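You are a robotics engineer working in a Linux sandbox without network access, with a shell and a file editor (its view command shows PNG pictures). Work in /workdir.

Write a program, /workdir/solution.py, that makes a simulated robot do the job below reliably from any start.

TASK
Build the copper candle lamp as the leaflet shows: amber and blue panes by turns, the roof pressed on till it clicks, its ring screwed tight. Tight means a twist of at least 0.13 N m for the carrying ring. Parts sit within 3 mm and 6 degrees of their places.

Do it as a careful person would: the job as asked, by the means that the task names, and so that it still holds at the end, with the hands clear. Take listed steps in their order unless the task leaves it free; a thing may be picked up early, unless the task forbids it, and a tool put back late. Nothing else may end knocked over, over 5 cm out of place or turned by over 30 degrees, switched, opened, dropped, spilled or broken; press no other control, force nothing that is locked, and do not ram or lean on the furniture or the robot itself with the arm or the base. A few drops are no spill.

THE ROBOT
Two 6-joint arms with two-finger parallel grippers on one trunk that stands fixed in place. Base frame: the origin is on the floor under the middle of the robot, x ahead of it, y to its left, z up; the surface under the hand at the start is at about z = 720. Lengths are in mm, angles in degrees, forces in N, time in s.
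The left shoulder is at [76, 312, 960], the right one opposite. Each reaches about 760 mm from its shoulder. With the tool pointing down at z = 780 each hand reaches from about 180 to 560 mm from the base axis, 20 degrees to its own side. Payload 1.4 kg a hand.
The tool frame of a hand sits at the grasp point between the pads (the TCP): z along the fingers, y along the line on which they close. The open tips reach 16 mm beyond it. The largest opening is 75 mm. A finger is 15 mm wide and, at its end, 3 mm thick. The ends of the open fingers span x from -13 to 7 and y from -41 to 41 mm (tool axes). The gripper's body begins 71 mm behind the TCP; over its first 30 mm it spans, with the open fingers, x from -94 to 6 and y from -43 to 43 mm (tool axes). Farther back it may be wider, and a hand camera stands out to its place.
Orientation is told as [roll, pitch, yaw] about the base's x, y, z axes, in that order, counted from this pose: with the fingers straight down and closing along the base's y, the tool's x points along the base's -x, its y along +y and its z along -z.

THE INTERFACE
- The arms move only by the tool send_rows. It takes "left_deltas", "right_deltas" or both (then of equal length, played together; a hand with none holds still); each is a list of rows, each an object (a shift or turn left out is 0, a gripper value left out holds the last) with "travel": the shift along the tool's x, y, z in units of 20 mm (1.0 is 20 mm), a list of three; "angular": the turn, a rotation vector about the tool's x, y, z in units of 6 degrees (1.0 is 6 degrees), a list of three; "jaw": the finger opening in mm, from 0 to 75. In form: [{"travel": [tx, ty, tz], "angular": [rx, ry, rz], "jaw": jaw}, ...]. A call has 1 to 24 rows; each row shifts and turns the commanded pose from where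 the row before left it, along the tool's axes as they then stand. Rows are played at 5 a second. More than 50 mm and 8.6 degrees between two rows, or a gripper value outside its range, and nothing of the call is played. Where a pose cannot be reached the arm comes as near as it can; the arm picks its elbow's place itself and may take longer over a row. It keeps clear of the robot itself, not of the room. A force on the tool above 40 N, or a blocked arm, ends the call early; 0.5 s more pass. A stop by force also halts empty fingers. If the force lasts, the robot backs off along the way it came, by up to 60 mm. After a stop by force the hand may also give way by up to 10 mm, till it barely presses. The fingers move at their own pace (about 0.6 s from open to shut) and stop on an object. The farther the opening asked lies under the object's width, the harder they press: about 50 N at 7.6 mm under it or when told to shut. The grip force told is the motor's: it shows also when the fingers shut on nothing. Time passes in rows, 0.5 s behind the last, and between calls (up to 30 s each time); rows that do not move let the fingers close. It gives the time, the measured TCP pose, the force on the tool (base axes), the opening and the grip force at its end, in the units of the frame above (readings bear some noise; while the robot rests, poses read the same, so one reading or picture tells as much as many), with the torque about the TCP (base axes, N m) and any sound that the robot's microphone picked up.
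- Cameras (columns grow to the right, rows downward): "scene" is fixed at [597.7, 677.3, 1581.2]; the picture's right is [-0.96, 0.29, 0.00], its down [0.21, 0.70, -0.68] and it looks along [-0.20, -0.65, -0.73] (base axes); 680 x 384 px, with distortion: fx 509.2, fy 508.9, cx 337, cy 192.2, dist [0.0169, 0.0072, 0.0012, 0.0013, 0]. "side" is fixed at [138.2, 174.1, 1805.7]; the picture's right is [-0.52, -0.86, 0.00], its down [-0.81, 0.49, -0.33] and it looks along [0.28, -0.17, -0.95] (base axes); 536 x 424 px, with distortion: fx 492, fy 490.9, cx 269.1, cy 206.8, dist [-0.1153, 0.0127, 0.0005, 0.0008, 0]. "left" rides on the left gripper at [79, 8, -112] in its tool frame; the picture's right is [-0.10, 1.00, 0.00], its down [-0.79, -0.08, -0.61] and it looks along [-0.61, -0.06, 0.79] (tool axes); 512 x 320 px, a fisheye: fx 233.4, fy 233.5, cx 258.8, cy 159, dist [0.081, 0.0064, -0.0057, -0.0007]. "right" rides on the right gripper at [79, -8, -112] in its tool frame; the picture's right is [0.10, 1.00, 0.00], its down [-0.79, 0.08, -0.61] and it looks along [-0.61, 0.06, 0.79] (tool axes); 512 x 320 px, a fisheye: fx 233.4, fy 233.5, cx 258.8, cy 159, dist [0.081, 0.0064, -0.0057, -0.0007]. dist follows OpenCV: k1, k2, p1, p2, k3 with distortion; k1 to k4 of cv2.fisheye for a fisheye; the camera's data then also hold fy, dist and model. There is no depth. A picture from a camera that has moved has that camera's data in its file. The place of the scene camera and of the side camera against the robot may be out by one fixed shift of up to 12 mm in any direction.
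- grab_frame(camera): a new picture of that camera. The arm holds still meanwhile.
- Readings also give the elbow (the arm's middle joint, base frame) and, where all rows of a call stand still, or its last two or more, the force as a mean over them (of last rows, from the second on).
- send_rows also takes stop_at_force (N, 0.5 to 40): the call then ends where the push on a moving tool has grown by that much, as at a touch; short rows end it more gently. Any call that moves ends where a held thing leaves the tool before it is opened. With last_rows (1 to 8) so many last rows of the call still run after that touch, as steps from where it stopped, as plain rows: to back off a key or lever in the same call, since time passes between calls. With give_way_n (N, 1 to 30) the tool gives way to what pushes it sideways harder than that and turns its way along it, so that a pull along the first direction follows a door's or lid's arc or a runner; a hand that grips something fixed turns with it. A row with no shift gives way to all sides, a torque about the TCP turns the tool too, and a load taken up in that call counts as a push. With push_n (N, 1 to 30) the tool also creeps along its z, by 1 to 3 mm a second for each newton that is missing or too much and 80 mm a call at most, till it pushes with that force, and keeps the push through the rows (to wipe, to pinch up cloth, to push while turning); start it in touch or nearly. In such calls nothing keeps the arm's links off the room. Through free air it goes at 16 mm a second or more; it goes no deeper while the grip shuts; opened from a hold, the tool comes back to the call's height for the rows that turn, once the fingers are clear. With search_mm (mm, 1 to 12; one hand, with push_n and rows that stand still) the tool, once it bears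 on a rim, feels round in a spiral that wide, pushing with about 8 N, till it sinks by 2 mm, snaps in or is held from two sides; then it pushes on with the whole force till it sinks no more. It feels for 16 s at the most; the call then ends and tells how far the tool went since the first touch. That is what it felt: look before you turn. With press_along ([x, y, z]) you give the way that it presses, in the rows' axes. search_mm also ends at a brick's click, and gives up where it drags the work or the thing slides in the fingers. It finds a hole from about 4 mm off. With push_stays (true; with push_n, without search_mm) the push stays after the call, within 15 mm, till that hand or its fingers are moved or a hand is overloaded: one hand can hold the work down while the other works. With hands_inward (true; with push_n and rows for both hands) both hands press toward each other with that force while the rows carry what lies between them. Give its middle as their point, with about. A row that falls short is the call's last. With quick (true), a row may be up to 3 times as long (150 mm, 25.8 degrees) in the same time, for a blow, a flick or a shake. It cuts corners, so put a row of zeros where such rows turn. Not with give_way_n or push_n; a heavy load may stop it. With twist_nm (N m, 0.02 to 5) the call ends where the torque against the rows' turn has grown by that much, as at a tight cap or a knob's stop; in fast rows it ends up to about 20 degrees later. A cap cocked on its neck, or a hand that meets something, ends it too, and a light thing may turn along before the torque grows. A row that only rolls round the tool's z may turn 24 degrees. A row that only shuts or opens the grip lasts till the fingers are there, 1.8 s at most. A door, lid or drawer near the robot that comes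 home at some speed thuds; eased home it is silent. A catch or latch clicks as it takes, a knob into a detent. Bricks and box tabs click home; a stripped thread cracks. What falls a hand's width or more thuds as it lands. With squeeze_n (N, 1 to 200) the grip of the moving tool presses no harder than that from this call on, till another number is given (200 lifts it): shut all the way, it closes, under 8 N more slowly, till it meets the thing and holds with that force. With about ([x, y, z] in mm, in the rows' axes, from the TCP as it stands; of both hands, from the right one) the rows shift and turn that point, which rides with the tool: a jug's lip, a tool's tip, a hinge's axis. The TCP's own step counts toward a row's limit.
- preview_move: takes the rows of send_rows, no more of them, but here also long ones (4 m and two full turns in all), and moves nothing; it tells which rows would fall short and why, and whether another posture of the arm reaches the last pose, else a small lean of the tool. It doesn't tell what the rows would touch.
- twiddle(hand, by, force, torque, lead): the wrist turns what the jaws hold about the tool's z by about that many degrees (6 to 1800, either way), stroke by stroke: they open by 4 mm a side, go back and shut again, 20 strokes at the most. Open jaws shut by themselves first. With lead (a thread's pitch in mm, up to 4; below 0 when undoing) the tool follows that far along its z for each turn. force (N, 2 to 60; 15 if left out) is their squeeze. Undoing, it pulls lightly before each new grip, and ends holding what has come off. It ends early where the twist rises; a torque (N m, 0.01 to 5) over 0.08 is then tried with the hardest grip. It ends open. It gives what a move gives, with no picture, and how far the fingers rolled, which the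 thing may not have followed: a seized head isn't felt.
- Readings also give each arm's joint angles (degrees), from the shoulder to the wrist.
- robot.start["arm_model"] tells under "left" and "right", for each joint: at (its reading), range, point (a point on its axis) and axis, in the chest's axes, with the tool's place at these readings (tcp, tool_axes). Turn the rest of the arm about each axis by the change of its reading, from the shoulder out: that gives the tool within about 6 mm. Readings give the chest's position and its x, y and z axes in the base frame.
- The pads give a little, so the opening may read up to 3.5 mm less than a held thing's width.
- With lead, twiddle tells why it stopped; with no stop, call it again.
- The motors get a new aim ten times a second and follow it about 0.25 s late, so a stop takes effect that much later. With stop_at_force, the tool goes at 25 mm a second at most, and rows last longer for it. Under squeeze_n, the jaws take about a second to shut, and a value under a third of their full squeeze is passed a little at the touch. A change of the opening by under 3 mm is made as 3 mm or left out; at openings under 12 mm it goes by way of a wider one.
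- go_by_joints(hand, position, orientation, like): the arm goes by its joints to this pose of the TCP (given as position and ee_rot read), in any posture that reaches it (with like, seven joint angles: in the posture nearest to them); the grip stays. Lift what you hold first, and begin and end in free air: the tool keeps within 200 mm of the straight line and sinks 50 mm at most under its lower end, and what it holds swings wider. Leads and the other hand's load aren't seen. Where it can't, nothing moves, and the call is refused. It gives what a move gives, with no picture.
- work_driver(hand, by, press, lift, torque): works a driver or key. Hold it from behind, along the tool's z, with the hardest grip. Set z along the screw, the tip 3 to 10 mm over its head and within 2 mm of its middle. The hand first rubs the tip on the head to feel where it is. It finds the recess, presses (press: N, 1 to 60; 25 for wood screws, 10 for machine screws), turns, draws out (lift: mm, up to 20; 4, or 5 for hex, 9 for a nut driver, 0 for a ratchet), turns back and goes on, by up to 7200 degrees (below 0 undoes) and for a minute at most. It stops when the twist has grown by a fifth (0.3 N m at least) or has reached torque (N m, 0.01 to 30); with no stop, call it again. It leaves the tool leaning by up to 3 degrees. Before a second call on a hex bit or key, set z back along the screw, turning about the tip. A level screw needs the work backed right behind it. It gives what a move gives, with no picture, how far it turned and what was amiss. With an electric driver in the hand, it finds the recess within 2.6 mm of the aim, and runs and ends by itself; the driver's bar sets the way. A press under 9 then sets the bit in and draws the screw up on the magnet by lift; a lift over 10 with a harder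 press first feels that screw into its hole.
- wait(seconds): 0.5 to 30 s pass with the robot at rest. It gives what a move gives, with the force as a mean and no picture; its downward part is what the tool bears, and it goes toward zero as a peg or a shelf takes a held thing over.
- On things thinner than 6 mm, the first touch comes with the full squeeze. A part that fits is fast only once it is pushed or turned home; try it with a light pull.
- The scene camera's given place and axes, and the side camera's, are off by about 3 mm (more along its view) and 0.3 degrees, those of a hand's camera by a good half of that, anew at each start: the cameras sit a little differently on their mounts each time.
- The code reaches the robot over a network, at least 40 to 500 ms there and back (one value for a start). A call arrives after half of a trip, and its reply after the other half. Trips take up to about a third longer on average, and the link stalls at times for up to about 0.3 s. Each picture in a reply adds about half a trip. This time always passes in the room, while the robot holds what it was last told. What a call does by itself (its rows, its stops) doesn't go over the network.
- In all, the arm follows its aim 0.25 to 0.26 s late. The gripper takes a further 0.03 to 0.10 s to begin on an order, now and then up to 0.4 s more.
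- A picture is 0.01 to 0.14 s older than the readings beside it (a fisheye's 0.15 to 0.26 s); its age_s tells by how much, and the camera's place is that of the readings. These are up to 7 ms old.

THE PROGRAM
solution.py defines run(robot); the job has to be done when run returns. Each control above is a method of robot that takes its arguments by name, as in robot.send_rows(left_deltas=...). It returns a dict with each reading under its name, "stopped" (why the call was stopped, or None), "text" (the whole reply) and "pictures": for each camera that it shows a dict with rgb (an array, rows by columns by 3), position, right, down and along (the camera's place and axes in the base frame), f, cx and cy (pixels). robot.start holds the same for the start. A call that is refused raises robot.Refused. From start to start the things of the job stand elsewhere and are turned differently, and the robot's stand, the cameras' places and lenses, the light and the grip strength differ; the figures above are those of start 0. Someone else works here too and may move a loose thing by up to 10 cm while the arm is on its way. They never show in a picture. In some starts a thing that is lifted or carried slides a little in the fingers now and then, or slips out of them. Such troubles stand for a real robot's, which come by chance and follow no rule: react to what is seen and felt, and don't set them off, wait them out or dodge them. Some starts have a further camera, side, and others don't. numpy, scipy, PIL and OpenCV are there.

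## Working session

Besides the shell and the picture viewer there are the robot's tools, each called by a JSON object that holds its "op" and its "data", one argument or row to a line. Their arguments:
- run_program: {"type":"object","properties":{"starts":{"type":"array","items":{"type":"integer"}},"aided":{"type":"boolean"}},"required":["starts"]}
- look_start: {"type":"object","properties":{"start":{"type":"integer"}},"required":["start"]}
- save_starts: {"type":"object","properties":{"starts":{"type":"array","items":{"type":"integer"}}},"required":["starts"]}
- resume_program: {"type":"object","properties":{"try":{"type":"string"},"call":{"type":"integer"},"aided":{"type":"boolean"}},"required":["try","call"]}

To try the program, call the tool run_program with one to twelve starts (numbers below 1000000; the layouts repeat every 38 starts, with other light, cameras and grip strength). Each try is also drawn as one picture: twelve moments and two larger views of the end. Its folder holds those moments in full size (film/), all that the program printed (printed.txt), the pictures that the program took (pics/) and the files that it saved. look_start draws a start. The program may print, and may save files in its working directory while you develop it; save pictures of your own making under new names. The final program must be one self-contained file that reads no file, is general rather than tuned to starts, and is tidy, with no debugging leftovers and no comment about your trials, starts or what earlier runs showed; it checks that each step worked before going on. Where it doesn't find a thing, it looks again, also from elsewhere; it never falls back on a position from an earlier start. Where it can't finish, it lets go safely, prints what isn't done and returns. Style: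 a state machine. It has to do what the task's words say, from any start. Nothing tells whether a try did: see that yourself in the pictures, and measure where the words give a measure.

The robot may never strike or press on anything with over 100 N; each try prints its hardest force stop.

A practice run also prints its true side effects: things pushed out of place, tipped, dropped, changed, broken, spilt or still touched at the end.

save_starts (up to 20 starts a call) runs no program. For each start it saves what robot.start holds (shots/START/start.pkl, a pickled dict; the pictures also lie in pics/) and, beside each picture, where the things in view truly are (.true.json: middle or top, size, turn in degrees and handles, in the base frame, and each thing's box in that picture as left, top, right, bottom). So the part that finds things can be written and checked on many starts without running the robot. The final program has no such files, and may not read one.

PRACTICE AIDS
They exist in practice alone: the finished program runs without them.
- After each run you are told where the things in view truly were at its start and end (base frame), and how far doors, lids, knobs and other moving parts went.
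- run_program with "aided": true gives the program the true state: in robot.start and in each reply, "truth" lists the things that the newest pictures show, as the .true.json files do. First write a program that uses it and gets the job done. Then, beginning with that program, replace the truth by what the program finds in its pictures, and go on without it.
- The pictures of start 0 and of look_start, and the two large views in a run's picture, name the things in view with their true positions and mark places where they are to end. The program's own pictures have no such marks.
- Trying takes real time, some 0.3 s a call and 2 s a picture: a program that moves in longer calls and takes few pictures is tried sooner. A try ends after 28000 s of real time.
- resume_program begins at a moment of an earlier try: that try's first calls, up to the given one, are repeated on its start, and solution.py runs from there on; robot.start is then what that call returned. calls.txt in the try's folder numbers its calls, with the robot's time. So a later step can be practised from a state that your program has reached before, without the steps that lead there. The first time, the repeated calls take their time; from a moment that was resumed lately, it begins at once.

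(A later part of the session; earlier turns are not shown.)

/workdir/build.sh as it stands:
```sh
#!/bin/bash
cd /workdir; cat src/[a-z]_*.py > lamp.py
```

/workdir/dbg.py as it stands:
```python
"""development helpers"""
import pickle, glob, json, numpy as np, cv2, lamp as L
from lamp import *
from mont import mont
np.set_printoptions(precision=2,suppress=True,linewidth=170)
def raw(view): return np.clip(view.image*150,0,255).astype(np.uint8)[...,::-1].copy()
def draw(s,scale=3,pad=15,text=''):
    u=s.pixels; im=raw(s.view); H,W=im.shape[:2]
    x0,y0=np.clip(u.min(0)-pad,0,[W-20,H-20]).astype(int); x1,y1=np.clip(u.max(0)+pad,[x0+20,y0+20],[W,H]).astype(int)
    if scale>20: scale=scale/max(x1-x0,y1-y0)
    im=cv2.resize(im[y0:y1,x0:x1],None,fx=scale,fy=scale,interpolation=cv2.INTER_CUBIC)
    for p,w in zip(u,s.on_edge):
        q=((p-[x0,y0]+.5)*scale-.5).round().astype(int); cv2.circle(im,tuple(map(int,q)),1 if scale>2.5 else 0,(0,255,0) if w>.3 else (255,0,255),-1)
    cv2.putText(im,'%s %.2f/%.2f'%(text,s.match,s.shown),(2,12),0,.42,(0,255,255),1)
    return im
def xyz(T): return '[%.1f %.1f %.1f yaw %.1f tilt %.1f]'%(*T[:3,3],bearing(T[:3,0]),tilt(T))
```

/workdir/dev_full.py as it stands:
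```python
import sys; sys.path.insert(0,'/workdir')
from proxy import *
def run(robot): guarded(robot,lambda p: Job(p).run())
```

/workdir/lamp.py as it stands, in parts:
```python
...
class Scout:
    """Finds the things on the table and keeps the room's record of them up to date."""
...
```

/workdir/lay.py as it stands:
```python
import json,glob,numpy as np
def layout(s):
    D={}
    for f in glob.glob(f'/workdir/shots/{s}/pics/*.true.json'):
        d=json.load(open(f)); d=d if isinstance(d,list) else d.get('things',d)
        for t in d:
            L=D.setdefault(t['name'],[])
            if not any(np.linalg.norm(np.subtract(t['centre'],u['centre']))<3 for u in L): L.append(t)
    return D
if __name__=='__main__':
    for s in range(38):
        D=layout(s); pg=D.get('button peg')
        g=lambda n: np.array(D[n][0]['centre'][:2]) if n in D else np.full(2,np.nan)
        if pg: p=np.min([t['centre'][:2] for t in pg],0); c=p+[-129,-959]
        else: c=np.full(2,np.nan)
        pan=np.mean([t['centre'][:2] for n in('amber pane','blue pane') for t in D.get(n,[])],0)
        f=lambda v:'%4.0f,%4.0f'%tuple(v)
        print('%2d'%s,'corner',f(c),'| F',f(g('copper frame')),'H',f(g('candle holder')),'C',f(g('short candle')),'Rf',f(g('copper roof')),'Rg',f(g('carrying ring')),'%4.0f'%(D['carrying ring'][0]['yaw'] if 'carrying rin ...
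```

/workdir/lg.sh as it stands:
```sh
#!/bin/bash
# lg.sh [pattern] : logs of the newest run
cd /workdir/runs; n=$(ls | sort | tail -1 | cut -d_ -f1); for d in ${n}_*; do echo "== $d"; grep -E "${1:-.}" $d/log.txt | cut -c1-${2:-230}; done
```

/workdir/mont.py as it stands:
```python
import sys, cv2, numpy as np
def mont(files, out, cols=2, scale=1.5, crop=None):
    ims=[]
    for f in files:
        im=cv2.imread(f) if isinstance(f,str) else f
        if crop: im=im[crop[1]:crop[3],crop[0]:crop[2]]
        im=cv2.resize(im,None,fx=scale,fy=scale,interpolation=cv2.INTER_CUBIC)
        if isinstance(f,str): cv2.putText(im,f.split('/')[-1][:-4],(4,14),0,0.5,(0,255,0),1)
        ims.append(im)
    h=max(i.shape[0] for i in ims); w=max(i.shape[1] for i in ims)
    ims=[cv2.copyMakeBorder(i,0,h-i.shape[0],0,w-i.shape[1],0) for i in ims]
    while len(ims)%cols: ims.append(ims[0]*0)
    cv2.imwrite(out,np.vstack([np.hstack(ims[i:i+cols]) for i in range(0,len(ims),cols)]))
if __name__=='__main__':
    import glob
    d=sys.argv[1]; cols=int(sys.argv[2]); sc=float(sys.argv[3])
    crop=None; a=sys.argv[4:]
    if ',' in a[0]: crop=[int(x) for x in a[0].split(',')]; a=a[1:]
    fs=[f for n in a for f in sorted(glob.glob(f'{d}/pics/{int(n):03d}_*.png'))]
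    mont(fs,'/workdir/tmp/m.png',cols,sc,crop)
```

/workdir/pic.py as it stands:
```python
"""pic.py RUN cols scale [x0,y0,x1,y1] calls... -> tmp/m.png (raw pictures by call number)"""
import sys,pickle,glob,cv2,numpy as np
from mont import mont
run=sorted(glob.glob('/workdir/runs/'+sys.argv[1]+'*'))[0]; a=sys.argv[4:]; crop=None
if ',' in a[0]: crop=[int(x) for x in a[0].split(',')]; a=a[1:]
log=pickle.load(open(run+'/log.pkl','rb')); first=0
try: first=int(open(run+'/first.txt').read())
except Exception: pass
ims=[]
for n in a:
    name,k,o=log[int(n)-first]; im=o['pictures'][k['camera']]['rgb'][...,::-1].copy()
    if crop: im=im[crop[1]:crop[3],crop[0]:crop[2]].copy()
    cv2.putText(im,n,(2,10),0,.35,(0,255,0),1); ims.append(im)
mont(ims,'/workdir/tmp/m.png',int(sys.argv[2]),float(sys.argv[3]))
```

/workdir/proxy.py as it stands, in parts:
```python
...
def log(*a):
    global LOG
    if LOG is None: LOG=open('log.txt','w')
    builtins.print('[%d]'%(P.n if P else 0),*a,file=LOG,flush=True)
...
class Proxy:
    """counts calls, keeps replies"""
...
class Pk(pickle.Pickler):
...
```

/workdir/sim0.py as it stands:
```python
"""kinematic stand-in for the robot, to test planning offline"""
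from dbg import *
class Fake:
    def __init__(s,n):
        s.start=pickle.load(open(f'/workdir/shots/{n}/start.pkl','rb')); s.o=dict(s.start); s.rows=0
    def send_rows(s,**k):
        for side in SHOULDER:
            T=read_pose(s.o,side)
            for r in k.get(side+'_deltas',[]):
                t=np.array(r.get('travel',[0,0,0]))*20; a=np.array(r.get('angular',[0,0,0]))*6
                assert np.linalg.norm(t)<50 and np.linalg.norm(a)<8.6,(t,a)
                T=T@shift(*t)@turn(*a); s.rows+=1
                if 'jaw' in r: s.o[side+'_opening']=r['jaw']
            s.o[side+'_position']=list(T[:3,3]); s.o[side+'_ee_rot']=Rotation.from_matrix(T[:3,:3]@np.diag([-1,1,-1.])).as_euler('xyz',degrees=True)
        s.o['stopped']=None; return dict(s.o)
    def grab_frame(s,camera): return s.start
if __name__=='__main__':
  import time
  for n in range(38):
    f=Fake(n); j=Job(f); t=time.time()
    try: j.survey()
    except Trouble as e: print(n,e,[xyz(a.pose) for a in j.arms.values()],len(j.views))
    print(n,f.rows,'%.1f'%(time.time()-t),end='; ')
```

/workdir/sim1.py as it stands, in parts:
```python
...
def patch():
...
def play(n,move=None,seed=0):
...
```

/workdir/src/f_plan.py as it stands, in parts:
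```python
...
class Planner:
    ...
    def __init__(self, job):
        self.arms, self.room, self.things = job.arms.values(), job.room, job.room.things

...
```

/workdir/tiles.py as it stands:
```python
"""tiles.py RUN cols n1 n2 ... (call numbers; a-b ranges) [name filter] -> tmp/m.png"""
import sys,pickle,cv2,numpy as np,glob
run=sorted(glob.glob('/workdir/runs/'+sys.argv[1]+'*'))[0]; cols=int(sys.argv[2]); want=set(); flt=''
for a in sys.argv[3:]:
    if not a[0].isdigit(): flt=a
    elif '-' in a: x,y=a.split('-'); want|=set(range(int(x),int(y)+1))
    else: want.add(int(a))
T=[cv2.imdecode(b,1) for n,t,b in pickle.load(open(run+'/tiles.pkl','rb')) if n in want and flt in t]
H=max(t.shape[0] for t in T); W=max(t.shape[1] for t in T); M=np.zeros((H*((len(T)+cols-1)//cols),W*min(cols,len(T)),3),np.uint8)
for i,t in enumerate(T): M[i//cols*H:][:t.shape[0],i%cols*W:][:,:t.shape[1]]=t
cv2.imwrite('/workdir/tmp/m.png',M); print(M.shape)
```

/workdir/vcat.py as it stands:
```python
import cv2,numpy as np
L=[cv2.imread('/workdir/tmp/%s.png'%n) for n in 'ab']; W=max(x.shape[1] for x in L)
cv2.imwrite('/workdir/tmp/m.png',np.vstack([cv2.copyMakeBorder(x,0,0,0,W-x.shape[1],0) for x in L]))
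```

{"op": "run_program", "data": {
  "starts": [1,3,8,14],
  "aided": true
}}

```text
start 1: the program ran to its end; ended at 75 s after 43 calls; force stops 0; side effects: none; picture: runs/029_start1/film.png
truly, at the start (base frame, mm): copper frame middle [446.0, -5.0, 780.0], turned -18.0 degrees; candle holder middle [446.0, -338.0, 743.0], turned -13.0 degrees; short candle middle [363.0, 208.0, 750.0], turned 115.0 degrees; amber pane middle [507.0, 241.0, 777.0], turned -88.0 degrees; blue pane middle [510.0, 155.0, 777.0], turned -88.0 degrees; amber pane middle [560.0, 157.0, 777.0], turned -88.0 degrees; blue pane middle [557.0, 243.0, 777.0], turned -88.0 degrees; amber pane middle [607.0, 245.0, 777.0], turned -88.0 degrees; blue pane middle [610.0, 159.0, 777.0], turned -88.0 degrees; copper roof middle [575.0, -230.0, 765.0], turned -90.0 degrees; carrying ring middle [449.0, -144.0, 728.0], turned 162.0 degrees; pane rack middle [558.0, 200.0, 732.0], turned -88.0 degrees; button peg middle [440.0, 490.0, 748.0], turned 180.0 degrees; button peg middle [490.0, 490.0, 748.0], turned 180.0 degrees; cedar rail middle [545.0, 490.0, 801.0], turned -90.0 degrees; rail rack middle [525.0, 490.0, 733.0], turned -90.0 degrees
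truly, at the end (base frame, mm): copper frame middle [446.0, -5.0, 780.0], turned -18.0 degrees; candle holder middle [446.0, -338.0, 743.0], turned -13.0 degrees; short candle middle [363.0, 208.0, 750.0], turned 115.0 degrees; amber pane middle [507.0, 241.0, 777.0], turned -88.0 degrees; blue pane middle [510.0, 155.0, 777.0], turned -88.0 degrees; amber pane middle [560.0, 157.0, 777.0], turned -88.0 degrees; blue pane middle [557.0, 243.0, 777.0], turned -88.0 degrees; amber pane middle [607.0, 245.0, 777.0], turned -88.0 degrees; blue pane middle [610.0, 159.0, 777.0], turned -88.0 degrees; copper roof middle [575.0, -230.0, 765.0], turned -90.0 degrees; carrying ring middle [449.0, -144.0, 728.0], turned 162.0 degrees; pane rack middle [558.0, 200.0, 732.0], turned -88.0 degrees; candle lamp leaflet middle [763.0, 8.0, 853.0], turned -91.0 degrees; cedar rail middle [545.0, 490.0, 801.0], turned -90.0 degrees; button peg middle [490.0, 490.0, 748.0], turned 180.0 degrees; button peg middle [440.0, 490.0, 748.0], turned 180.0 degrees
Traceback (most recent call last):
  File "/workdir/proxy.py", line 40, in snapshot
    Pk(open('snap_%s.pkl'%tag,'wb')).dump((job,P.n,extra)); job.reply=rep
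    ~~~~~~~~~~~~~~~~~~~~~~~~~~~~~~~~~~~~~^^^^^^^^^^^^^^^^^
TypeError: cannot pickle 'dict_values' object

start 3: the program ran to its end; ended at 69 s after 43 calls; force stops 0; side effects: none; picture: runs/029_start3/film.png
truly, at the start (base frame, mm): copper frame middle [487.0, -27.0, 780.0], turned 95.0 degrees; candle holder middle [360.0, 5.0, 743.0], turned 163.0 degrees; short candle middle [313.0, 132.0, 750.0], turned -118.0 degrees; amber pane middle [433.0, 306.0, 777.0], turned -124.0 degrees; blue pane middle [384.0, 235.0, 777.0], turned -124.0 degrees; amber pane middle [426.0, 207.0, 777.0], turned -124.0 degrees; blue pane middle [474.0, 278.0, 777.0], turned -124.0 degrees; amber pane middle [515.0, 250.0, 777.0], turned -124.0 degrees; blue pane middle [467.0, 179.0, 777.0], turned -124.0 degrees; copper roof middle [564.0, -235.0, 765.0], turned -97.0 degrees; carrying ring middle [388.0, -170.0, 728.0], turned 51.0 degrees; button peg middle [390.0, 490.0, 748.0], turned 180.0 degrees; button peg middle [440.0, 490.0, 748.0], turned 180.0 degrees; cedar rail middle [495.0, 490.0, 801.0], turned -90.0 degrees; rail rack middle [475.0, 490.0, 733.0], turned -90.0 degrees; cedar rail middle [555.0, 490.0, 801.0], turned -90.0 degrees
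truly, at the end (base frame, mm): copper frame middle [487.0, -27.0, 780.0], turned 95.0 degrees; candle holder middle [360.0, 5.0, 743.0], turned 163.0 degrees; short candle middle [313.0, 132.0, 750.0], turned -118.0 degrees; amber pane middle [433.0, 306.0, 777.0], turned -124.0 degrees; blue pane middle [384.0, 235.0, 777.0], turned -124.0 degrees; amber pane middle [426.0, 207.0, 777.0], turned -124.0 degrees; blue pane middle [474.0, 278.0, 777.0], turned -124.0 degrees; amber pane middle [515.0, 250.0, 777.0], turned -124.0 degrees; blue pane middle [467.0, 179.0, 777.0], turned -124.0 degrees; copper roof middle [564.0, -235.0, 765.0], turned -97.0 degrees; carrying ring middle [388.0, -170.0, 728.0], turned 51.0 degrees; candle lamp leaflet middle [677.0, 87.0, 853.0], turned -91.0 degrees; pane rack middle [450.0, 242.0, 732.0], turned -124.0 degrees
Traceback (most recent call last):
  File "/workdir/proxy.py", line 40, in snapshot
    Pk(open('snap_%s.pkl'%tag,'wb')).dump((job,P.n,extra)); job.reply=rep
    ~~~~~~~~~~~~~~~~~~~~~~~~~~~~~~~~~~~~~^^^^^^^^^^^^^^^^^
TypeError: cannot pickle 'dict_values' object

start 8: the program ran to its end; ended at 83 s after 47 calls; force stops 0; side effects: none; picture: runs/029_start8/film.png
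truly, at the start (base frame, mm): copper frame middle [547.0, 30.0, 780.0], turned -3.0 degrees; candle holder middle [389.0, 34.0, 743.0], turned -109.0 degrees; short candle middle [395.0, 136.0, 750.0], turned 139.0 degrees; amber pane middle [500.0, 271.0, 777.0], turned -91.0 degrees; blue pane middle [498.0, 185.0, 777.0], turned -91.0 degrees; amber pane middle [548.0, 185.0, 777.0], turned -91.0 degrees; blue pane middle [550.0, 271.0, 777.0], turned -91.0 degrees; amber pane middle [600.0, 270.0, 777.0], turned -91.0 degrees; blue pane middle [598.0, 184.0, 777.0], turned -91.0 degrees; copper roof middle [611.0, -257.0, 765.0], turned -96.0 degrees; carrying ring middle [424.0, -71.0, 728.0], turned 96.0 degrees; button peg middle [490.0, 490.0, 748.0], turned 180.0 degrees; drilled stile middle [440.0, 750.0, 738.0], turned -90.0 degrees; button peg middle [540.0, 490.0, 748.0], turned 180.0 degrees; plain stile middle [515.0, 750.0, 738.0], turned -90.0 degrees; cedar rail middle [595.0, 490.0, 801.0], turned -90.0 degrees
truly, at the end (base frame, mm): copper frame middle [547.0, 30.0, 780.0], turned -3.0 degrees; candle holder middle [389.0, 34.0, 743.0], turned -109.0 degrees; short candle middle [395.0, 136.0, 750.0], turned 139.0 degrees; amber pane middle [500.0, 271.0, 777.0], turned -91.0 degrees; blue pane middle [498.0, 185.0, 777.0], turned -91.0 degrees; amber pane middle [548.0, 185.0, 777.0], turned -91.0 degrees; blue pane middle [550.0, 271.0, 777.0], turned -91.0 degrees; amber pane middle [600.0, 270.0, 777.0], turned -91.0 degrees; blue pane middle [598.0, 184.0, 777.0], turned -91.0 degrees; copper roof middle [611.0, -257.0, 765.0], turned -96.0 degrees; carrying ring middle [424.0, -71.0, 728.0], turned 96.0 degrees; pane rack middle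 [549.0, 228.0, 732.0], turned -91.0 degrees; button peg middle [490.0, 490.0, 748.0], turned 180.0 degrees; button peg middle [540.0, 490.0, 748.0], turned 180.0 degrees; cedar rail middle [595.0, 490.0, 801.0], turned -90.0 degrees; rail rack middle [575.0, 490.0, 733.0], turned -90.0 degrees
Traceback (most recent call last):
  File "/workdir/proxy.py", line 40, in snapshot
    Pk(open('snap_%s.pkl'%tag,'wb')).dump((job,P.n,extra)); job.reply=rep
    ~~~~~~~~~~~~~~~~~~~~~~~~~~~~~~~~~~~~~^^^^^^^^^^^^^^^^^
TypeError: cannot pickle 'dict_values' object

start 14: the program ran to its end; ended at 79 s after 43 calls; force stops 0; side effects: none; picture: runs/029_start14/film.png
truly, at the start (base frame, mm): copper frame middle [481.0, 19.0, 780.0], turned -93.0 degrees; candle holder middle [603.0, -29.0, 743.0], turned -63.0 degrees; short candle middle [347.0, -34.0, 750.0], turned -76.0 degrees; amber pane middle [460.0, 316.0, 777.0], turned -82.0 degrees; blue pane middle [472.0, 231.0, 777.0], turned -82.0 degrees; amber pane middle [521.0, 237.0, 777.0], turned -82.0 degrees; blue pane middle [509.0, 323.0, 777.0], turned -82.0 degrees; amber pane middle [559.0, 329.0, 777.0], turned -82.0 degrees; blue pane middle [571.0, 244.0, 777.0], turned -82.0 degrees; copper roof middle [543.0, -229.0, 765.0], turned -90.0 degrees; carrying ring middle [380.0, -198.0, 728.0], turned -36.0 degrees; button peg middle [440.0, 540.0, 748.0], turned 180.0 degrees; button peg middle [490.0, 540.0, 748.0], turned 180.0 degrees; cedar rail middle [545.0, 540.0, 801.0], turned -90.0 degrees; rail rack middle [525.0, 540.0, 733.0], turned -90.0 degrees; cedar rail middle [605.0, 540.0, 801.0], turned -90.0 degrees
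truly, at the end (base frame, mm): copper frame middle [481.0, 19.0, 780.0], turned -93.0 degrees; candle holder middle [603.0, -29.0, 743.0], turned -63.0 degrees; short candle middle [347.0, -34.0, 750.0], turned -76.0 degrees; amber pane middle [460.0, 316.0, 777.0], turned -82.0 degrees; blue pane middle [472.0, 231.0, 777.0], turned -82.0 degrees; amber pane middle [521.0, 237.0, 777.0], turned -82.0 degrees; blue pane middle [509.0, 323.0, 777.0], turned -82.0 degrees; amber pane middle [559.0, 329.0, 777.0], turned -82.0 degrees; blue pane middle [571.0, 244.0, 777.0], turned -82.0 degrees; copper roof middle [543.0, -229.0, 765.0], turned -90.0 degrees; carrying ring middle [380.0, -198.0, 728.0], turned -36.0 degrees; pane rack middle [515.0, 280.0, 732.0], turned -82.0 degrees; candle lamp leaflet middle [759.0, 50.0, 853.0], turned -90.0 degrees
Traceback (most recent call last):
  File "/workdir/proxy.py", line 40, in snapshot
    Pk(open('snap_%s.pkl'%tag,'wb')).dump((job,P.n,extra)); job.reply=rep
    ~~~~~~~~~~~~~~~~~~~~~~~~~~~~~~~~~~~~~^^^^^^^^^^^^^^^^^
TypeError: cannot pickle 'dict_values' object
```

```bash
cd /workdir && sed -i 's/self.arms, self.room, self.things = job.arms.values(), job.room, job.room.things/self.arms, self.room, self.things = list(job.arms.values()), job.room, job.room.things/' src/f_plan.py && ./build.sh && mkdir -p tmp/w && cd tmp/w && cat > t.py <<'E'
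import sys; sys.path.insert(0,'/workdir')
import sim1
sim1.patch()
from proxy import *
import proxy
f=sim1.Fake(3); f.o['text']=''
sim1.Fake=lambda n: Proxy(f)
f.start['text']=''
Proxy.rows=0
Scout.sight=lambda s,v,name,turned=0: None
j=sim1.play(3)
E
python t.py 2>&1 | tail -5; ls | head -40; grep -c . log.txt; grep STATE log.txt | head -5
```

```text
                                                                         ~~~~~~~~^^^^^^^^^^^^^^^^^^^^^^^^^^
  File "/workdir/proxy.py", line 40, in snapshot
    Pk(open('snap_%s.pkl'%tag,'wb')).dump((job,P.n,extra)); job.reply=rep
    ~~~~~~~~~~~~~~~~~~~~~~~~~~~~~~~~~~~~~^^^^^^^^^^^^^^^^^
AttributeError: Can't get local object 'play.<locals>.survey'
log.txt
snap_choose2.pkl
t.py
2
[0] STATE survey ['holder'] none t=0
[2] STATE choose ['holder'] none t=0
```

```bash
cd /workdir && python - <<'E'
s=open('proxy.py').read()
s=s.replace("    Pk(open('snap_%s.pkl'%tag,'wb')).dump((job,P.n,extra)); job.reply=rep","    try: Pk(open('snap_%s.pkl'%tag,'wb')).dump((job,P.n,extra))\n    except Exception as e: log('no snapshot',e)\n    job.reply=rep")
open('proxy.py','w').write(s)
E
cd tmp/w && python t.py 2>&1 | tail -3; grep -c . log.txt; grep -v "no snap" log.txt | tail -12 | cut -c1-200; cd /workdir; for d in runs/029*; do grep -v STATE $d/log.txt | grep cand | cut -c1-200; done
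```

```text
    log('  see',nm,'%.2f/%.2f'%(s.match,s.shown),xyz(s.pose) if isinstance(what,str) else ('grip',apply(inverse(what.pose)@s.pose,s.shape.centre).round(1),'tilt %.1f'%tilt(s.pose)),true(what) if isinstance(what,str) else '')
                                ^^^^^^^
AttributeError: 'NoneType' object has no attribute 'match'
6
[0] STATE survey ['holder'] none t=0
[2] STATE choose ['holder'] none t=0
[2] STATE pick ['holder'] holder right 0.48 meet=False spot=None t=0
[3]   jaws right 50 -> 50.0 N 0.1
[7]   jaws right 30 -> 30.0 N 0.1
[43] cand roof 20 [(0.74, 0.89, 579, -214, 0), (0.47, 0.92, 581, -216, 0), (0.42, 0.92, 581, -216, 0)]
[43] cand rack 20 [(0.42, 0.83, 551, 212, 0), (0.3, 0.6, 501, 207, 0), (0.17, 0.55, 557, 127, 0)]
[43] cand holder 20 [(0.54, 0.88, 457, -323, 0), (0.32, 0.76, 444, -315, 96), (0.26, 0.46, 468, -346, 95)]
[43] cand ring 20 [(0.61, 0.77, 446, -155, 102), (0.11, 0.3, 441, -141, 102), (0.1, 0.56, 439, -117, 0)]
[43] cand candle 20 [(0.38, 0.68, 361, 218, 0), (0.14, 0.49, 359, 207, 89), (0.06, 0.48, 382, 212, 89)]
[43] cand roof 20 [(0.75, 0.91, 553, -214, 0), (0.4, 0.92, 553, -214, 0), (0.33, 0.91, 553, -209, 0)]
[43] cand rack 20 [(0.48, 0.9, 511, 292, 0), (0.31, 0.81, 463, 285, 0), (0.19, 0.54, 525, 207, 0)]
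[43] cand holder 20 [(0.51, 0.78, 610, -12, 0), (0.17, 0.52, 634, -3, 96), (0.11, 0.29, 598, -16, 96)]
[43] cand ring 20 [(0.46, 0.77, 404, -171, 102), (0.11, 0.26, 409, -171, 102), (0.09, 0.3, 403, -174, 0)]
[43] cand candle 20 [(0.31, 0.69, 353, -24, 0), (0.05, 0.56, 355, -26, 89), (0.03, 0.21, 353, -63, 90)]
[43] cand roof 20 [(0.66, 0.91, 572, -216, 0), (0.46, 0.85, 570, -215, 0), (0.42, 0.92, 572, -217, 0)]
[43] cand rack 20 [(0.32, 0.97, 438, 256, 0), (0.17, 0.64, 392, 184, 0), (0.14, 0.64, 479, 224, 0)]
[43] cand holder 20 [(0.43, 0.91, 358, 15, 0), (0.15, 0.47, 361, 40, 95), (0.07, 0.4, 330, -14, 95)]
[43] cand ring 20 [(0.46, 0.86, 373, -147, 102), (0.09, 0.31, 382, -140, 102), (0.08, 0.22, 375, -154, 102)]
[43] cand candle 20 [(0.39, 0.71, 307, 140, 0), (0.12, 0.47, 307, 134, 89), (0.05, 0.22, 288, 136, 89)]
[43] cand roof 20 [(0.71, 0.89, 610, -262, 0), (0.54, 0.88, 610, -262, 0), (0.41, 0.9, 607, -260, 0)]
[43] cand rack 20 [(0.53, 0.9, 555, 219, 0), (0.27, 0.7, 501, 220, 0), (0.21, 0.62, 605, 217, 0)]
[43] cand holder 20 [(0.41, 0.75, 392, 28, 0), (0.11, 0.33, 383, 13, 95), (0.1, 0.26, 447, -72, 95)]
[43] cand ring 20 [(0.56, 0.77, 402, -80, 102), (0.11, 0.45, 411, -79, 0), (0.11, 0.25, 408, -87, 102)]
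[43] cand candle 20 [(0.27, 0.49, 399, 132, 0), (0.06, 0.36, 400, 124, 89), (0.04, 0.33, 341, -235, 89)]
[45] cand candle 21 [(0.28, 0.53, 402, 129, 0), (0.08, 0.35, 343, -146, 89), (0.06, 0.36, 400, 124, 89)]
[47] cand candle 22 [(0.31, 0.63, 399, 128, 0), (0.07, 0.35, 343, -146, 89), (0.04, 0.17, 390, 116, 90)]
```

{"op": "run_program", "data": {
  "starts": [1,3,8,14],
  "aided": true
}}

```text
start 1: the program ran to its end; ended at 714 s after 420 calls; force stops 0; side effects: none; picture: runs/030_start1/film.png
truly, at the start (base frame, mm): copper frame middle [446.0, -5.0, 780.0], turned -18.0 degrees; candle holder middle [446.0, -338.0, 743.0], turned -13.0 degrees; short candle middle [363.0, 208.0, 750.0], turned 115.0 degrees; amber pane middle [507.0, 241.0, 777.0], turned -88.0 degrees; blue pane middle [510.0, 155.0, 777.0], turned -88.0 degrees; amber pane middle [560.0, 157.0, 777.0], turned -88.0 degrees; blue pane middle [557.0, 243.0, 777.0], turned -88.0 degrees; amber pane middle [607.0, 245.0, 777.0], turned -88.0 degrees; blue pane middle [610.0, 159.0, 777.0], turned -88.0 degrees; copper roof middle [575.0, -230.0, 765.0], turned -90.0 degrees; carrying ring middle [449.0, -144.0, 728.0], turned 162.0 degrees; pane rack middle [558.0, 200.0, 732.0], turned -88.0 degrees; button peg middle [440.0, 490.0, 748.0], turned 180.0 degrees; button peg middle [490.0, 490.0, 748.0], turned 180.0 degrees; cedar rail middle [545.0, 490.0, 801.0], turned -90.0 degrees; rail rack middle [525.0, 490.0, 733.0], turned -90.0 degrees
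truly, at the end (base frame, mm): copper frame middle [445.0, -5.0, 780.0], turned -19.0 degrees; candle holder middle [445.0, -5.0, 756.0], turned 2.0 degrees; short candle middle [445.0, -5.0, 791.0], turned 88.0 degrees; amber pane middle [481.0, -46.0, 789.0], turned -139.0 degrees; blue pane middle [510.0, 155.0, 777.0], turned -88.0 degrees; amber pane middle [392.0, -16.0, 789.0], turned -79.0 degrees; blue pane middle [356.0, -65.0, 721.0], turned -155.0 degrees; amber pane middle [462.0, 46.0, 789.0], turned 161.0 degrees; blue pane middle [498.0, 6.0, 789.0], turned -79.0 degrees; copper roof middle [575.0, -230.0, 765.0], turned -90.0 degrees; carrying ring middle [449.0, -144.0, 728.0], turned 162.0 degrees; button peg middle [440.0, 490.0, 748.0], turned 180.0 degrees; button peg middle [490.0, 490.0, 748.0], turned 180.0 degrees; pane rack middle [558.0, 200.0, 732.0], turned -88.0 degrees; cedar rail middle [545.0, 490.0, 801.0], turned -90.0 degrees; rail rack middle [525.0, 490.0, 733.0], turned -90.0 degrees
Traceback (most recent call last):
  File "/workdir/lamp.py", line 1239, in handling_of
    return (LYING if thing.lying else HANDLING)[thing.shape]
           ~~~~~~~~~~~~~~~~~~~~~~~~~~~~~~~~~~~~^^^^^^^^^^^^^
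KeyError: <lamp.Shape object at 0x7fa2725429c0>

start 3: the program ran to its end; ended at 886 s after 565 calls; force stops 0; side effects: none; picture: runs/030_start3/film.png
truly, at the start (base frame, mm): copper frame middle [487.0, -27.0, 780.0], turned 95.0 degrees; candle holder middle [360.0, 5.0, 743.0], turned 163.0 degrees; short candle middle [313.0, 132.0, 750.0], turned -118.0 degrees; amber pane middle [433.0, 306.0, 777.0], turned -124.0 degrees; blue pane middle [384.0, 235.0, 777.0], turned -124.0 degrees; amber pane middle [426.0, 207.0, 777.0], turned -124.0 degrees; blue pane middle [474.0, 278.0, 777.0], turned -124.0 degrees; amber pane middle [515.0, 250.0, 777.0], turned -124.0 degrees; blue pane middle [467.0, 179.0, 777.0], turned -124.0 degrees; copper roof middle [564.0, -235.0, 765.0], turned -97.0 degrees; carrying ring middle [388.0, -170.0, 728.0], turned 51.0 degrees; button peg middle [390.0, 490.0, 748.0], turned 180.0 degrees; button peg middle [440.0, 490.0, 748.0], turned 180.0 degrees; cedar rail middle [495.0, 490.0, 801.0], turned -90.0 degrees; rail rack middle [475.0, 490.0, 733.0], turned -90.0 degrees; cedar rail middle [555.0, 490.0, 801.0], turned -90.0 degrees
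truly, at the end (base frame, mm): copper frame middle [393.0, 46.0, 780.0], turned 99.0 degrees; candle holder middle [393.0, 46.0, 756.0], turned 124.0 degrees; short candle middle [394.0, 46.0, 791.0], turned -116.0 degrees; amber pane middle [412.0, 97.0, 789.0], turned 159.0 degrees; blue pane middle [374.0, -5.0, 789.0], turned 160.0 degrees; amber pane middle [340.0, 37.0, 789.0], turned -81.0 degrees; blue pane middle [358.0, 87.0, 789.0], turned -140.0 degrees; amber pane middle [427.0, 4.0, 789.0], turned -141.0 degrees; blue pane middle [446.0, 54.0, 789.0], turned -81.0 degrees; copper roof middle [393.0, 46.0, 877.0], turned -21.0 degrees; carrying ring middle [393.0, 46.0, 940.0], turned 149.0 degrees; button peg middle [390.0, 490.0, 748.0], turned 180.0 degrees; cedar rail middle [495.0, 490.0, 801.0], turned -90.0 degrees; button peg middle [440.0, 490.0, 748.0], turned 180.0 degrees; pane rack middle [450.0, 242.0, 732.0], turned -124.0 degrees; rail rack middle [475.0, 490.0, 733.0], turned -90.0 degrees

start 8: the program ran to its end; ended at 1237 s after 780 calls; force stops 0; side effects: none; picture: runs/030_start8/film.png
truly, at the start (base frame, mm): copper frame middle [547.0, 30.0, 780.0], turned -3.0 degrees; candle holder middle [389.0, 34.0, 743.0], turned -109.0 degrees; short candle middle [395.0, 136.0, 750.0], turned 139.0 degrees; amber pane middle [500.0, 271.0, 777.0], turned -91.0 degrees; blue pane middle [498.0, 185.0, 777.0], turned -91.0 degrees; amber pane middle [548.0, 185.0, 777.0], turned -91.0 degrees; blue pane middle [550.0, 271.0, 777.0], turned -91.0 degrees; amber pane middle [600.0, 270.0, 777.0], turned -91.0 degrees; blue pane middle [598.0, 184.0, 777.0], turned -91.0 degrees; copper roof middle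 [611.0, -257.0, 765.0], turned -96.0 degrees; carrying ring middle [424.0, -71.0, 728.0], turned 96.0 degrees; button peg middle [490.0, 490.0, 748.0], turned 180.0 degrees; drilled stile middle [440.0, 750.0, 738.0], turned -90.0 degrees; button peg middle [540.0, 490.0, 748.0], turned 180.0 degrees; plain stile middle [515.0, 750.0, 738.0], turned -90.0 degrees; cedar rail middle [595.0, 490.0, 801.0], turned -90.0 degrees
truly, at the end (base frame, mm): copper frame middle [420.0, 29.0, 780.0], turned -18.0 degrees; candle holder middle [420.0, 29.0, 756.0], turned -94.0 degrees; short candle middle [420.0, 29.0, 791.0], turned 124.0 degrees; amber pane middle [367.0, 18.0, 789.0], turned -78.0 degrees; blue pane middle [383.0, 69.0, 789.0], turned -138.0 degrees; amber pane middle [456.0, -10.0, 789.0], turned -138.0 degrees; blue pane middle [403.0, -22.0, 789.0], turned 162.0 degrees; amber pane middle [436.0, 81.0, 789.0], turned 162.0 degrees; blue pane middle [472.0, 41.0, 789.0], turned -78.0 degrees; copper roof middle [420.0, 29.0, 877.0], turned -78.0 degrees; carrying ring middle [420.0, 29.0, 940.0], turned 153.0 degrees; button peg middle [490.0, 490.0, 748.0], turned 180.0 degrees; button peg middle [540.0, 490.0, 748.0], turned 180.0 degrees; cedar rail middle [595.0, 490.0, 801.0], turned -90.0 degrees; pane rack middle [549.0, 228.0, 732.0], turned -91.0 degrees; rail rack middle [575.0, 490.0, 733.0], turned -90.0 degrees

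start 14: the program ran to its end; ended at 962 s after 545 calls; force stops 0; side effects: none; picture: runs/030_start14/film.png
truly, at the start (base frame, mm): copper frame middle [481.0, 19.0, 780.0], turned -93.0 degrees; candle holder middle [603.0, -29.0, 743.0], turned -63.0 degrees; short candle middle [347.0, -34.0, 750.0], turned -76.0 degrees; amber pane middle [460.0, 316.0, 777.0], turned -82.0 degrees; blue pane middle [472.0, 231.0, 777.0], turned -82.0 degrees; amber pane middle [521.0, 237.0, 777.0], turned -82.0 degrees; blue pane middle [509.0, 323.0, 777.0], turned -82.0 degrees; amber pane middle [559.0, 329.0, 777.0], turned -82.0 degrees; blue pane middle [571.0, 244.0, 777.0], turned -82.0 degrees; copper roof middle [543.0, -229.0, 765.0], turned -90.0 degrees; carrying ring middle [380.0, -198.0, 728.0], turned -36.0 degrees; button peg middle [440.0, 540.0, 748.0], turned 180.0 degrees; button peg middle [490.0, 540.0, 748.0], turned 180.0 degrees; cedar rail middle [545.0, 540.0, 801.0], turned -90.0 degrees; rail rack middle [525.0, 540.0, 733.0], turned -90.0 degrees; cedar rail middle [605.0, 540.0, 801.0], turned -90.0 degrees
truly, at the end (base frame, mm): copper frame middle [396.0, 56.0, 780.0], turned -82.0 degrees; candle holder middle [396.0, 57.0, 756.0], turned -96.0 degrees; short candle middle [396.0, 57.0, 791.0], turned -53.0 degrees; amber pane middle [449.0, 64.0, 789.0], turned -82.0 degrees; blue pane middle [416.0, 107.0, 789.0], turned 158.0 degrees; amber pane middle [362.0, 99.0, 789.0], turned -142.0 degrees; blue pane middle [343.0, 48.0, 789.0], turned -82.0 degrees; amber pane middle [376.0, 6.0, 789.0], turned 158.0 degrees; blue pane middle [430.0, 14.0, 789.0], turned -142.0 degrees; copper roof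 middle [396.0, 56.0, 877.0], turned -22.0 degrees; carrying ring middle [396.0, 56.0, 940.0], turned -22.0 degrees; button peg middle [440.0, 540.0, 748.0], turned 180.0 degrees; pane rack middle [515.0, 280.0, 732.0], turned -82.0 degrees; button peg middle [490.0, 540.0, 748.0], turned 180.0 degrees; cedar rail middle [545.0, 540.0, 801.0], turned -90.0 degrees; rail rack middle [525.0, 540.0, 733.0], turned -90.0 degrees
```

```bash
cd /workdir; ./lg.sh "Setback|STOP|Not done|built|STATE (recover|withdraw)" 200
```

```text
== 030_start1
[251] Setback: the frame is not where it was
[251] STATE recover ['blue pane 2'] blue pane 2 left 0.30 meet=False spot=None t=399
[308] Setback: the frame is not where it was
[308] STATE recover ['blue pane 2'] blue pane 2 left 0.30 meet=False spot=None t=506
[351] Setback: the frame is not where it was
[351] STATE recover ['blue pane 2'] blue pane 2 left 0.30 meet=False spot=None t=584
[393] Setback: the frame is not where it was
[393] STATE recover ['blue pane 2'] blue pane 2 left 0.30 meet=False spot=None t=657
[402]   STOP stopped in row 12 (left hand): the held thing left the tool; the commanded pose is now the measured one
[402] Setback: the blue pane 2 has slipped out of the fingers
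[402] STATE recover ['blue pane 2'] blue pane 2 left 0.30 meet=False spot=None t=678
== 030_start14
[327]   STOP stopped in row 2 (right hand): it sank and bears again, or is held from two sides; the commanded pose is now the measured one
[451] Setback: the ring is not turned as it was
[451] STATE recover [] ring right 0.67 meet=True spot=None t=783
[480] Setback: the ring is not turned as it was
[480] STATE recover [] ring right 0.67 meet=True spot=None t=836
[526]   STOP stopped in row 21 (left hand): the torque grew by the amount asked; the commanded pose is now the measured one
[537]   STOP stopped in row 3 (left hand): the torque grew by the amount asked; the commanded pose is now the measured one
[541] STATE withdraw [] ring right 0.67 meet=True spot=None t=953
[545] The lamp is built.
== 030_start3
[88] Setback: the candle is not where it was
[88] STATE recover ['candle'] candle right 0.99 meet=False spot=None t=155
[339] Setback: the roof does not go over the posts
[339] STATE recover ['roof'] roof right 0.95 meet=False spot=None t=504
[501]   STOP stopped in row 4 (left hand): the held thing left the tool; the commanded pose is now the measured one
[501] Setback: the left arm was stopped on its way
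[501] STATE recover [] ring right 0.67 meet=True spot=None t=779
[557]   STOP stopped in row 3 (left hand): the torque grew by the amount asked; the commanded pose is now the measured one
[561] STATE withdraw [] ring right 0.67 meet=True spot=None t=878
[565] The lamp is built.
== 030_start8
[167] Setback: the amber pane 1 does not run down its grooves
[167] STATE recover ['amber pane 1'] amber pane 1 left 0.39 meet=False spot=None t=280
[339]   STOP stopped in row 2 (right hand): it sank and bears again, or is held from two sides; the commanded pose is now the measured one
[357] Setback: the roof does not click
[357] STATE recover ['roof'] roof right 1.00 meet=False spot=None t=530
[372]   STOP stopped in row 2 (right hand): it sank and bears again, or is held from two sides; the commanded pose is now the measured one
[390] Setback: the roof does not click
[390] STATE recover ['roof'] roof right 1.00 meet=False spot=None t=581
[405]   STOP stopped in row 2 (right hand): it sank and bears again, or is held from two sides; the commanded pose is now the measured one
[423] Setback: the roof does not click
[423] STATE recover ['roof'] roof right 1.00 meet=False spot=None t=632
[438]   STOP stopped in row 2 (right hand): it sank and bears again, or is held from two sides; the commanded pose is now the measured one
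[456] Setback: the roof does not click
[456] STATE recover ['roof'] roof right 1.00 meet=False spot=None t=692
[471]   STOP stopped in row 2 (right hand): it sank and bears again, or is held from two sides; the commanded pose is now the measured one
[489] Setback: the roof does not click
[489] STATE recover ['roof'] roof right 1.00 meet=False spot=None t=753
[508]   STOP stopped in row 2 (right hand): it sank and bears again, or is held from two sides; the commanded pose is now the measured one
[526] Setback: the roof does not click
[526] STATE recover ['roof'] roof right 1.00 meet=False spot=None t=812
[588] Setback: the ring is not where it was
[588] STATE recover ['ring'] ring right 0.68 meet=True spot=None t=916
[772]   STOP stopped in row 3 (left hand): the torque grew by the amount asked; the commanded pose is now the measured one
[776] STATE withdraw [] ring right 0.73 meet=True spot=None t=1229
[780] The lamp is built.
```

```bash
cd /workdir && awk -F'[][]' '$2>=236 && $2<=310' runs/030_start1/log.txt | cut -c1-220 | head -70; python pic.py 030_start1 2 1.0 247 249 251 308
```

```text
[236]   see held blue pane 2 0.96/0.84 ('grip', array([18.9, -0.4, 41.8]), 'tilt 1.3') 
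[236] STATE put_in ['blue pane 2'] blue pane 2 left 0.30 meet=False spot=None t=377
[239]   see held blue pane 2 0.72/0.84 ('grip', array([18.9, -0.5, 41.8]), 'tilt 0.4') 
[239]   see frame 0.71/0.21 [446.2 5.4 719.7 yaw 42.8 tilt 0.1] [445.0, -5.0, 780.0] y-19.0 t0
[239]   rel [-44.2 -27.0 138.1 yaw 29.9 tilt 0.3] F [2.2, -1.7, 0.5] lag [0.9 1.8 3.9] true [-17. -50.] z137.0 t1 ft0
[241]   see held blue pane 2 0.86/0.84 ('grip', array([18.9, -0.5, 41.8]), 'tilt 0.3') 
[241]   see frame 0.68/0.25 [446.3 4.4 720.4 yaw 42.6 tilt 0.2] [445.0, -5.0, 780.0] y-19.0 t0
[241]   rel [-45.2 -24.2 122.2 yaw 30.1 tilt 0.5] F [4.9, -2.8, 0.8] lag [-0.6  1.6  2.3] true [-19. -49.] z122.0 t1 ft0
[243]   see held blue pane 2 0.81/0.84 ('grip', array([18.9, -0.5, 41.8]), 'tilt 0.4') 
[243]   see frame 0.69/0.25 [445.5 4.3 719.9 yaw 43.3 tilt 0.1] [445.0, -5.0, 780.0] y-19.0 t0
[243]   rel [-44.6 -26.3 122.7 yaw 29.4 tilt 0.2] F [4.0, -2.1, 0.5] lag [-0.1  1.9  1.9] true [-18. -51.] z122.0 t1 ft0
[245]   see held blue pane 2 0.94/0.85 ('grip', array([18.9, -0.5, 41.8]), 'tilt 0.3') 
[245]   see frame 0.64/0.24 [445.6 5.2 720.2 yaw 43.2 tilt 0.1] [445.0, -5.0, 780.0] y-19.0 t0
[245]   rel [-46.5 -27.2 123.0 yaw 29.8 tilt 0.2] F [-2.2, 1.3, -1.8] lag [0.  2.1 2.4] true [-18. -52.] z123.0 t1 ft0
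[247]   see held blue pane 2 0.70/0.85 ('grip', array([18.9, -0.5, 41.8]), 'tilt 0.4') 
[247]   see frame 0.67/0.28 [445.0 4.7 719.5 yaw 43.4 tilt 0.2] [445.0, -5.0, 780.0] y-19.0 t0
[247]   rel [-45.1 -27.4 113.5 yaw 29.7 tilt 0.2] F [-3.2, 2.4, -1.8] lag [0.3 2.4 3.6] true [-18. -51.] z113.0 t1 ft0
[249]   see held blue pane 2 0.58/0.85 ('grip', array([18.9, -0.5, 41.8]), 'tilt 0.1') 
[249]   see frame 0.58/0.40 [445.3 5.3 720.4 yaw 43.1 tilt 0.1] [445.0, -5.0, 780.0] y-19.0 t0
[249]   rel [-46.0 -26.5 80.7 yaw 30.0 tilt 0.2] F [1.7, -1.5, 0.3] lag [0.4 0.8 3.3] true [-18. -51.] z80.0 t1 ft0
[251]   see held blue pane 2 0.35/0.82 ('grip', array([18.9, -0.4, 41.8]), 'tilt 0.3') 
[251]   see frame 0.39/0.43 [445.0 5.5 719.3 yaw 42.9 tilt 0.2] [445.0, -5.0, 780.0] y-19.0 t0
[251] Setback: the frame is not where it was
[251] STATE recover ['blue pane 2'] blue pane 2 left 0.30 meet=False spot=None t=399
[254]   jaws right 51 -> 50.8 N 0.1
[261] cand frame 3 [(0.14, 0.53, 445, 5, 0), (0.03, 0.15, 458, 4, 0), (0.02, 0.2, 438, -2, 0)]
[263] cand frame 4 [(0.13, 0.48, 446, 4, 0), (0.05, 0.39, 450, 3, 0), (0.03, 0.14, 445, 20, 0)]
[265] cand frame 5 [(0.13, 0.48, 446, 4, 0), (0.03, 0.14, 445, 20, 0), (0.03, 0.19, 448, -1, 0)]
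[268] cand frame 6 [(0.15, 0.56, 445, 6, 0), (0.03, 0.2, 438, -2, 0), (0.02, 0.13, 454, -9, 0)]
[294] cand frame 10 [(0.34, 0.72, 446, 6, 0), (0.08, 0.71, 446, 4, 0), (0.08, 0.33, 440, 2, 0)]
[294] STATE put_in ['blue pane 2'] blue pane 2 left 0.30 meet=False spot=None t=484
[298]   see held blue pane 2 0.91/0.84 ('grip', array([19.3, -1.2, 41.5]), 'tilt 0.2') 
[298]   see frame 0.75/0.18 [446.8 6.6 719.5 yaw 43.2 tilt 0.0] [445.0, -5.0, 780.0] y-19.0 t0
[298]   rel [-47.3 -26.0 139.6 yaw 29.9 tilt 0.2] F [-4.4, 3.2, -2.0] lag [-0.5 -0.4  3.5] true [-19. -52.] z139.0 t0 ft0
[300]   see held blue pane 2 0.93/0.84 ('grip', array([19.3, -1.2, 41.5]), 'tilt 0.5') 
[300]   see frame 0.65/0.24 [446.7 4.5 720.6 yaw 42.4 tilt 0.2] [445.0, -5.0, 780.0] y-19.0 t0
[300]   rel [-46.6 -23.7 119.7 yaw 30.7 tilt 0.6] F [4.0, -2.5, 1.8] lag [-2.4  0.1  0.3] true [-19. -50.] z119.0 t1 ft0
[302]   see held blue pane 2 0.89/0.84 ('grip', array([19.3, -1.2, 41.5]), 'tilt 0.1') 
[302]   see frame 0.67/0.25 [445.7 4.6 719.9 yaw 43.2 tilt 0.2] [445.0, -5.0, 780.0] y-19.0 t0
[302]   rel [-45.5 -26.8 122.8 yaw 29.7 tilt 0.1] F [2.9, -2.7, -0.3] lag [-2.1 -0.2  0.5] true [-17. -52.] z122.0 t1 ft0
[304]   see held blue pane 2 0.88/0.84 ('grip', array([19.3, -1.2, 41.5]), 'tilt 0.1') 
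[304]   see frame 0.68/0.27 [445.9 4.7 719.4 yaw 43.3 tilt 0.2] [445.0, -5.0, 780.0] y-19.0 t0
[304]   rel [-45.6 -26.6 114.1 yaw 29.5 tilt 0.0] F [-5.0, 2.4, -1.1] lag [-1.8  0.   2.3] true [-17. -51.] z114.0 t1 ft0
[306]   see held blue pane 2 0.62/0.85 ('grip', array([19.3, -1.2, 41.5]), 'tilt 0.1') 
[306]   see frame 0.55/0.42 [445.1 4.8 720.9 yaw 43.2 tilt 0.0] [445.0, -5.0, 780.0] y-19.0 t0
[306]   rel [-46.5 -25.8 75.8 yaw 29.9 tilt 0.1] F [4.0, -2.6, -0.4] lag [-1.1  0.4 -0.8] true [-18. -51.] z76.0 t1 ft0
[308]   see held blue pane 2 0.31/0.82 ('grip', array([19.3, -1.2, 41.5]), 'tilt 0.1') 
[308]   see frame 0.37/0.42 [444.6 4.4 719.8 yaw 42.7 tilt 0.2] [445.0, -5.0, 780.0] y-19.0 t0
[308] Setback: the frame is not where it was
[308] STATE recover ['blue pane 2'] blue pane 2 left 0.30 meet=False spot=None t=506
```

```bash
cd /workdir && cp tmp/m.png tmp/a.png && python tiles.py 030_start1 4 247 249 251 frame && cp tmp/m.png tmp/b.png && python vcat.py; awk -F'[][]' '$2>=386 && $2<=420' runs/030_start1/log.txt | cut -c1-200 | head -30
```

```text
(153, 990, 3)
[387]   see held blue pane 2 0.95/0.84 ('grip', array([20.8, -1.2, 44.2]), 'tilt 0.2') 
[387]   see frame 0.68/0.22 [446.0 4.7 719.8 yaw 42.6 tilt 0.1] [445.0, -5.0, 780.0] y-19.0 t0
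[387]   rel [-47.7 -27.1 122.4 yaw 30.0 tilt 0.2] F [-3.1, 2.6, -0.6] lag [5.  1.9 2.1] true [-19. -53.] z122.0 t0 ft0
[389]   see held blue pane 2 0.89/0.81 ('grip', array([20.8, -1.2, 44.2]), 'tilt 0.2') 
[389]   see frame 0.65/0.27 [445.0 4.2 719.3 yaw 43.2 tilt 0.2] [445.0, -5.0, 780.0] y-19.0 t0
[389]   rel [-45.9 -27.1 111.5 yaw 29.2 tilt 0.4] F [-4.1, 1.7, -1.9] lag [5.7 2.2 1.5] true [-17. -52.] z111.0 t0 ft0
[391]   see held blue pane 2 0.58/0.81 ('grip', array([20.8, -1.2, 44.2]), 'tilt 0.3') 
[391]   see frame 0.58/0.40 [445.8 6.0 720.8 yaw 43.3 tilt 0.0] [445.0, -5.0, 780.0] y-19.0 t0
[391]   rel [-46.6 -26.9 75.8 yaw 30.1 tilt 0.3] F [3.3, -3.5, 0.8] lag [ 1.7  1.1 -0.8] true [-17. -51.] z76.0 t0 ft0
[393]   see held blue pane 2 0.32/0.81 ('grip', array([20.8, -1.2, 44.2]), 'tilt 0.6') 
[393]   see frame 0.40/0.44 [445.5 6.3 719.3 yaw 43.5 tilt 0.1] [445.0, -5.0, 780.0] y-19.0 t0
[393] Setback: the frame is not where it was
[393] STATE recover ['blue pane 2'] blue pane 2 left 0.30 meet=False spot=None t=657
[396]   jaws right 75 -> 74.9 N 0.0
[402]   STOP stopped in row 12 (left hand): the held thing left the tool; the commanded pose is now the measured one
[402] Setback: the blue pane 2 has slipped out of the fingers
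[402] STATE recover ['blue pane 2'] blue pane 2 left 0.30 meet=False spot=None t=678
[404]   jaws left 28 -> 28.4 N 0.0
[406]   jaws right 75 -> 74.9 N 0.0
[413] cand blue pane 2 3 [(0.37, 0.93, 381, -100, 90), (0.11, 0.41, 392, -121, 89), (0.11, 0.42, 370, -76, 90)]
[420] cand frame 3 [(0.35, 0.69, 446, 5, 0), (0.09, 0.64, 445, 8, 0), (0.05, 0.22, 432, 35, 0)]
[420] STATE choose ['blue pane 2'] blue pane 2 left 0.30 meet=False spot=None t=713
[420] Traceback (most recent call last):
```

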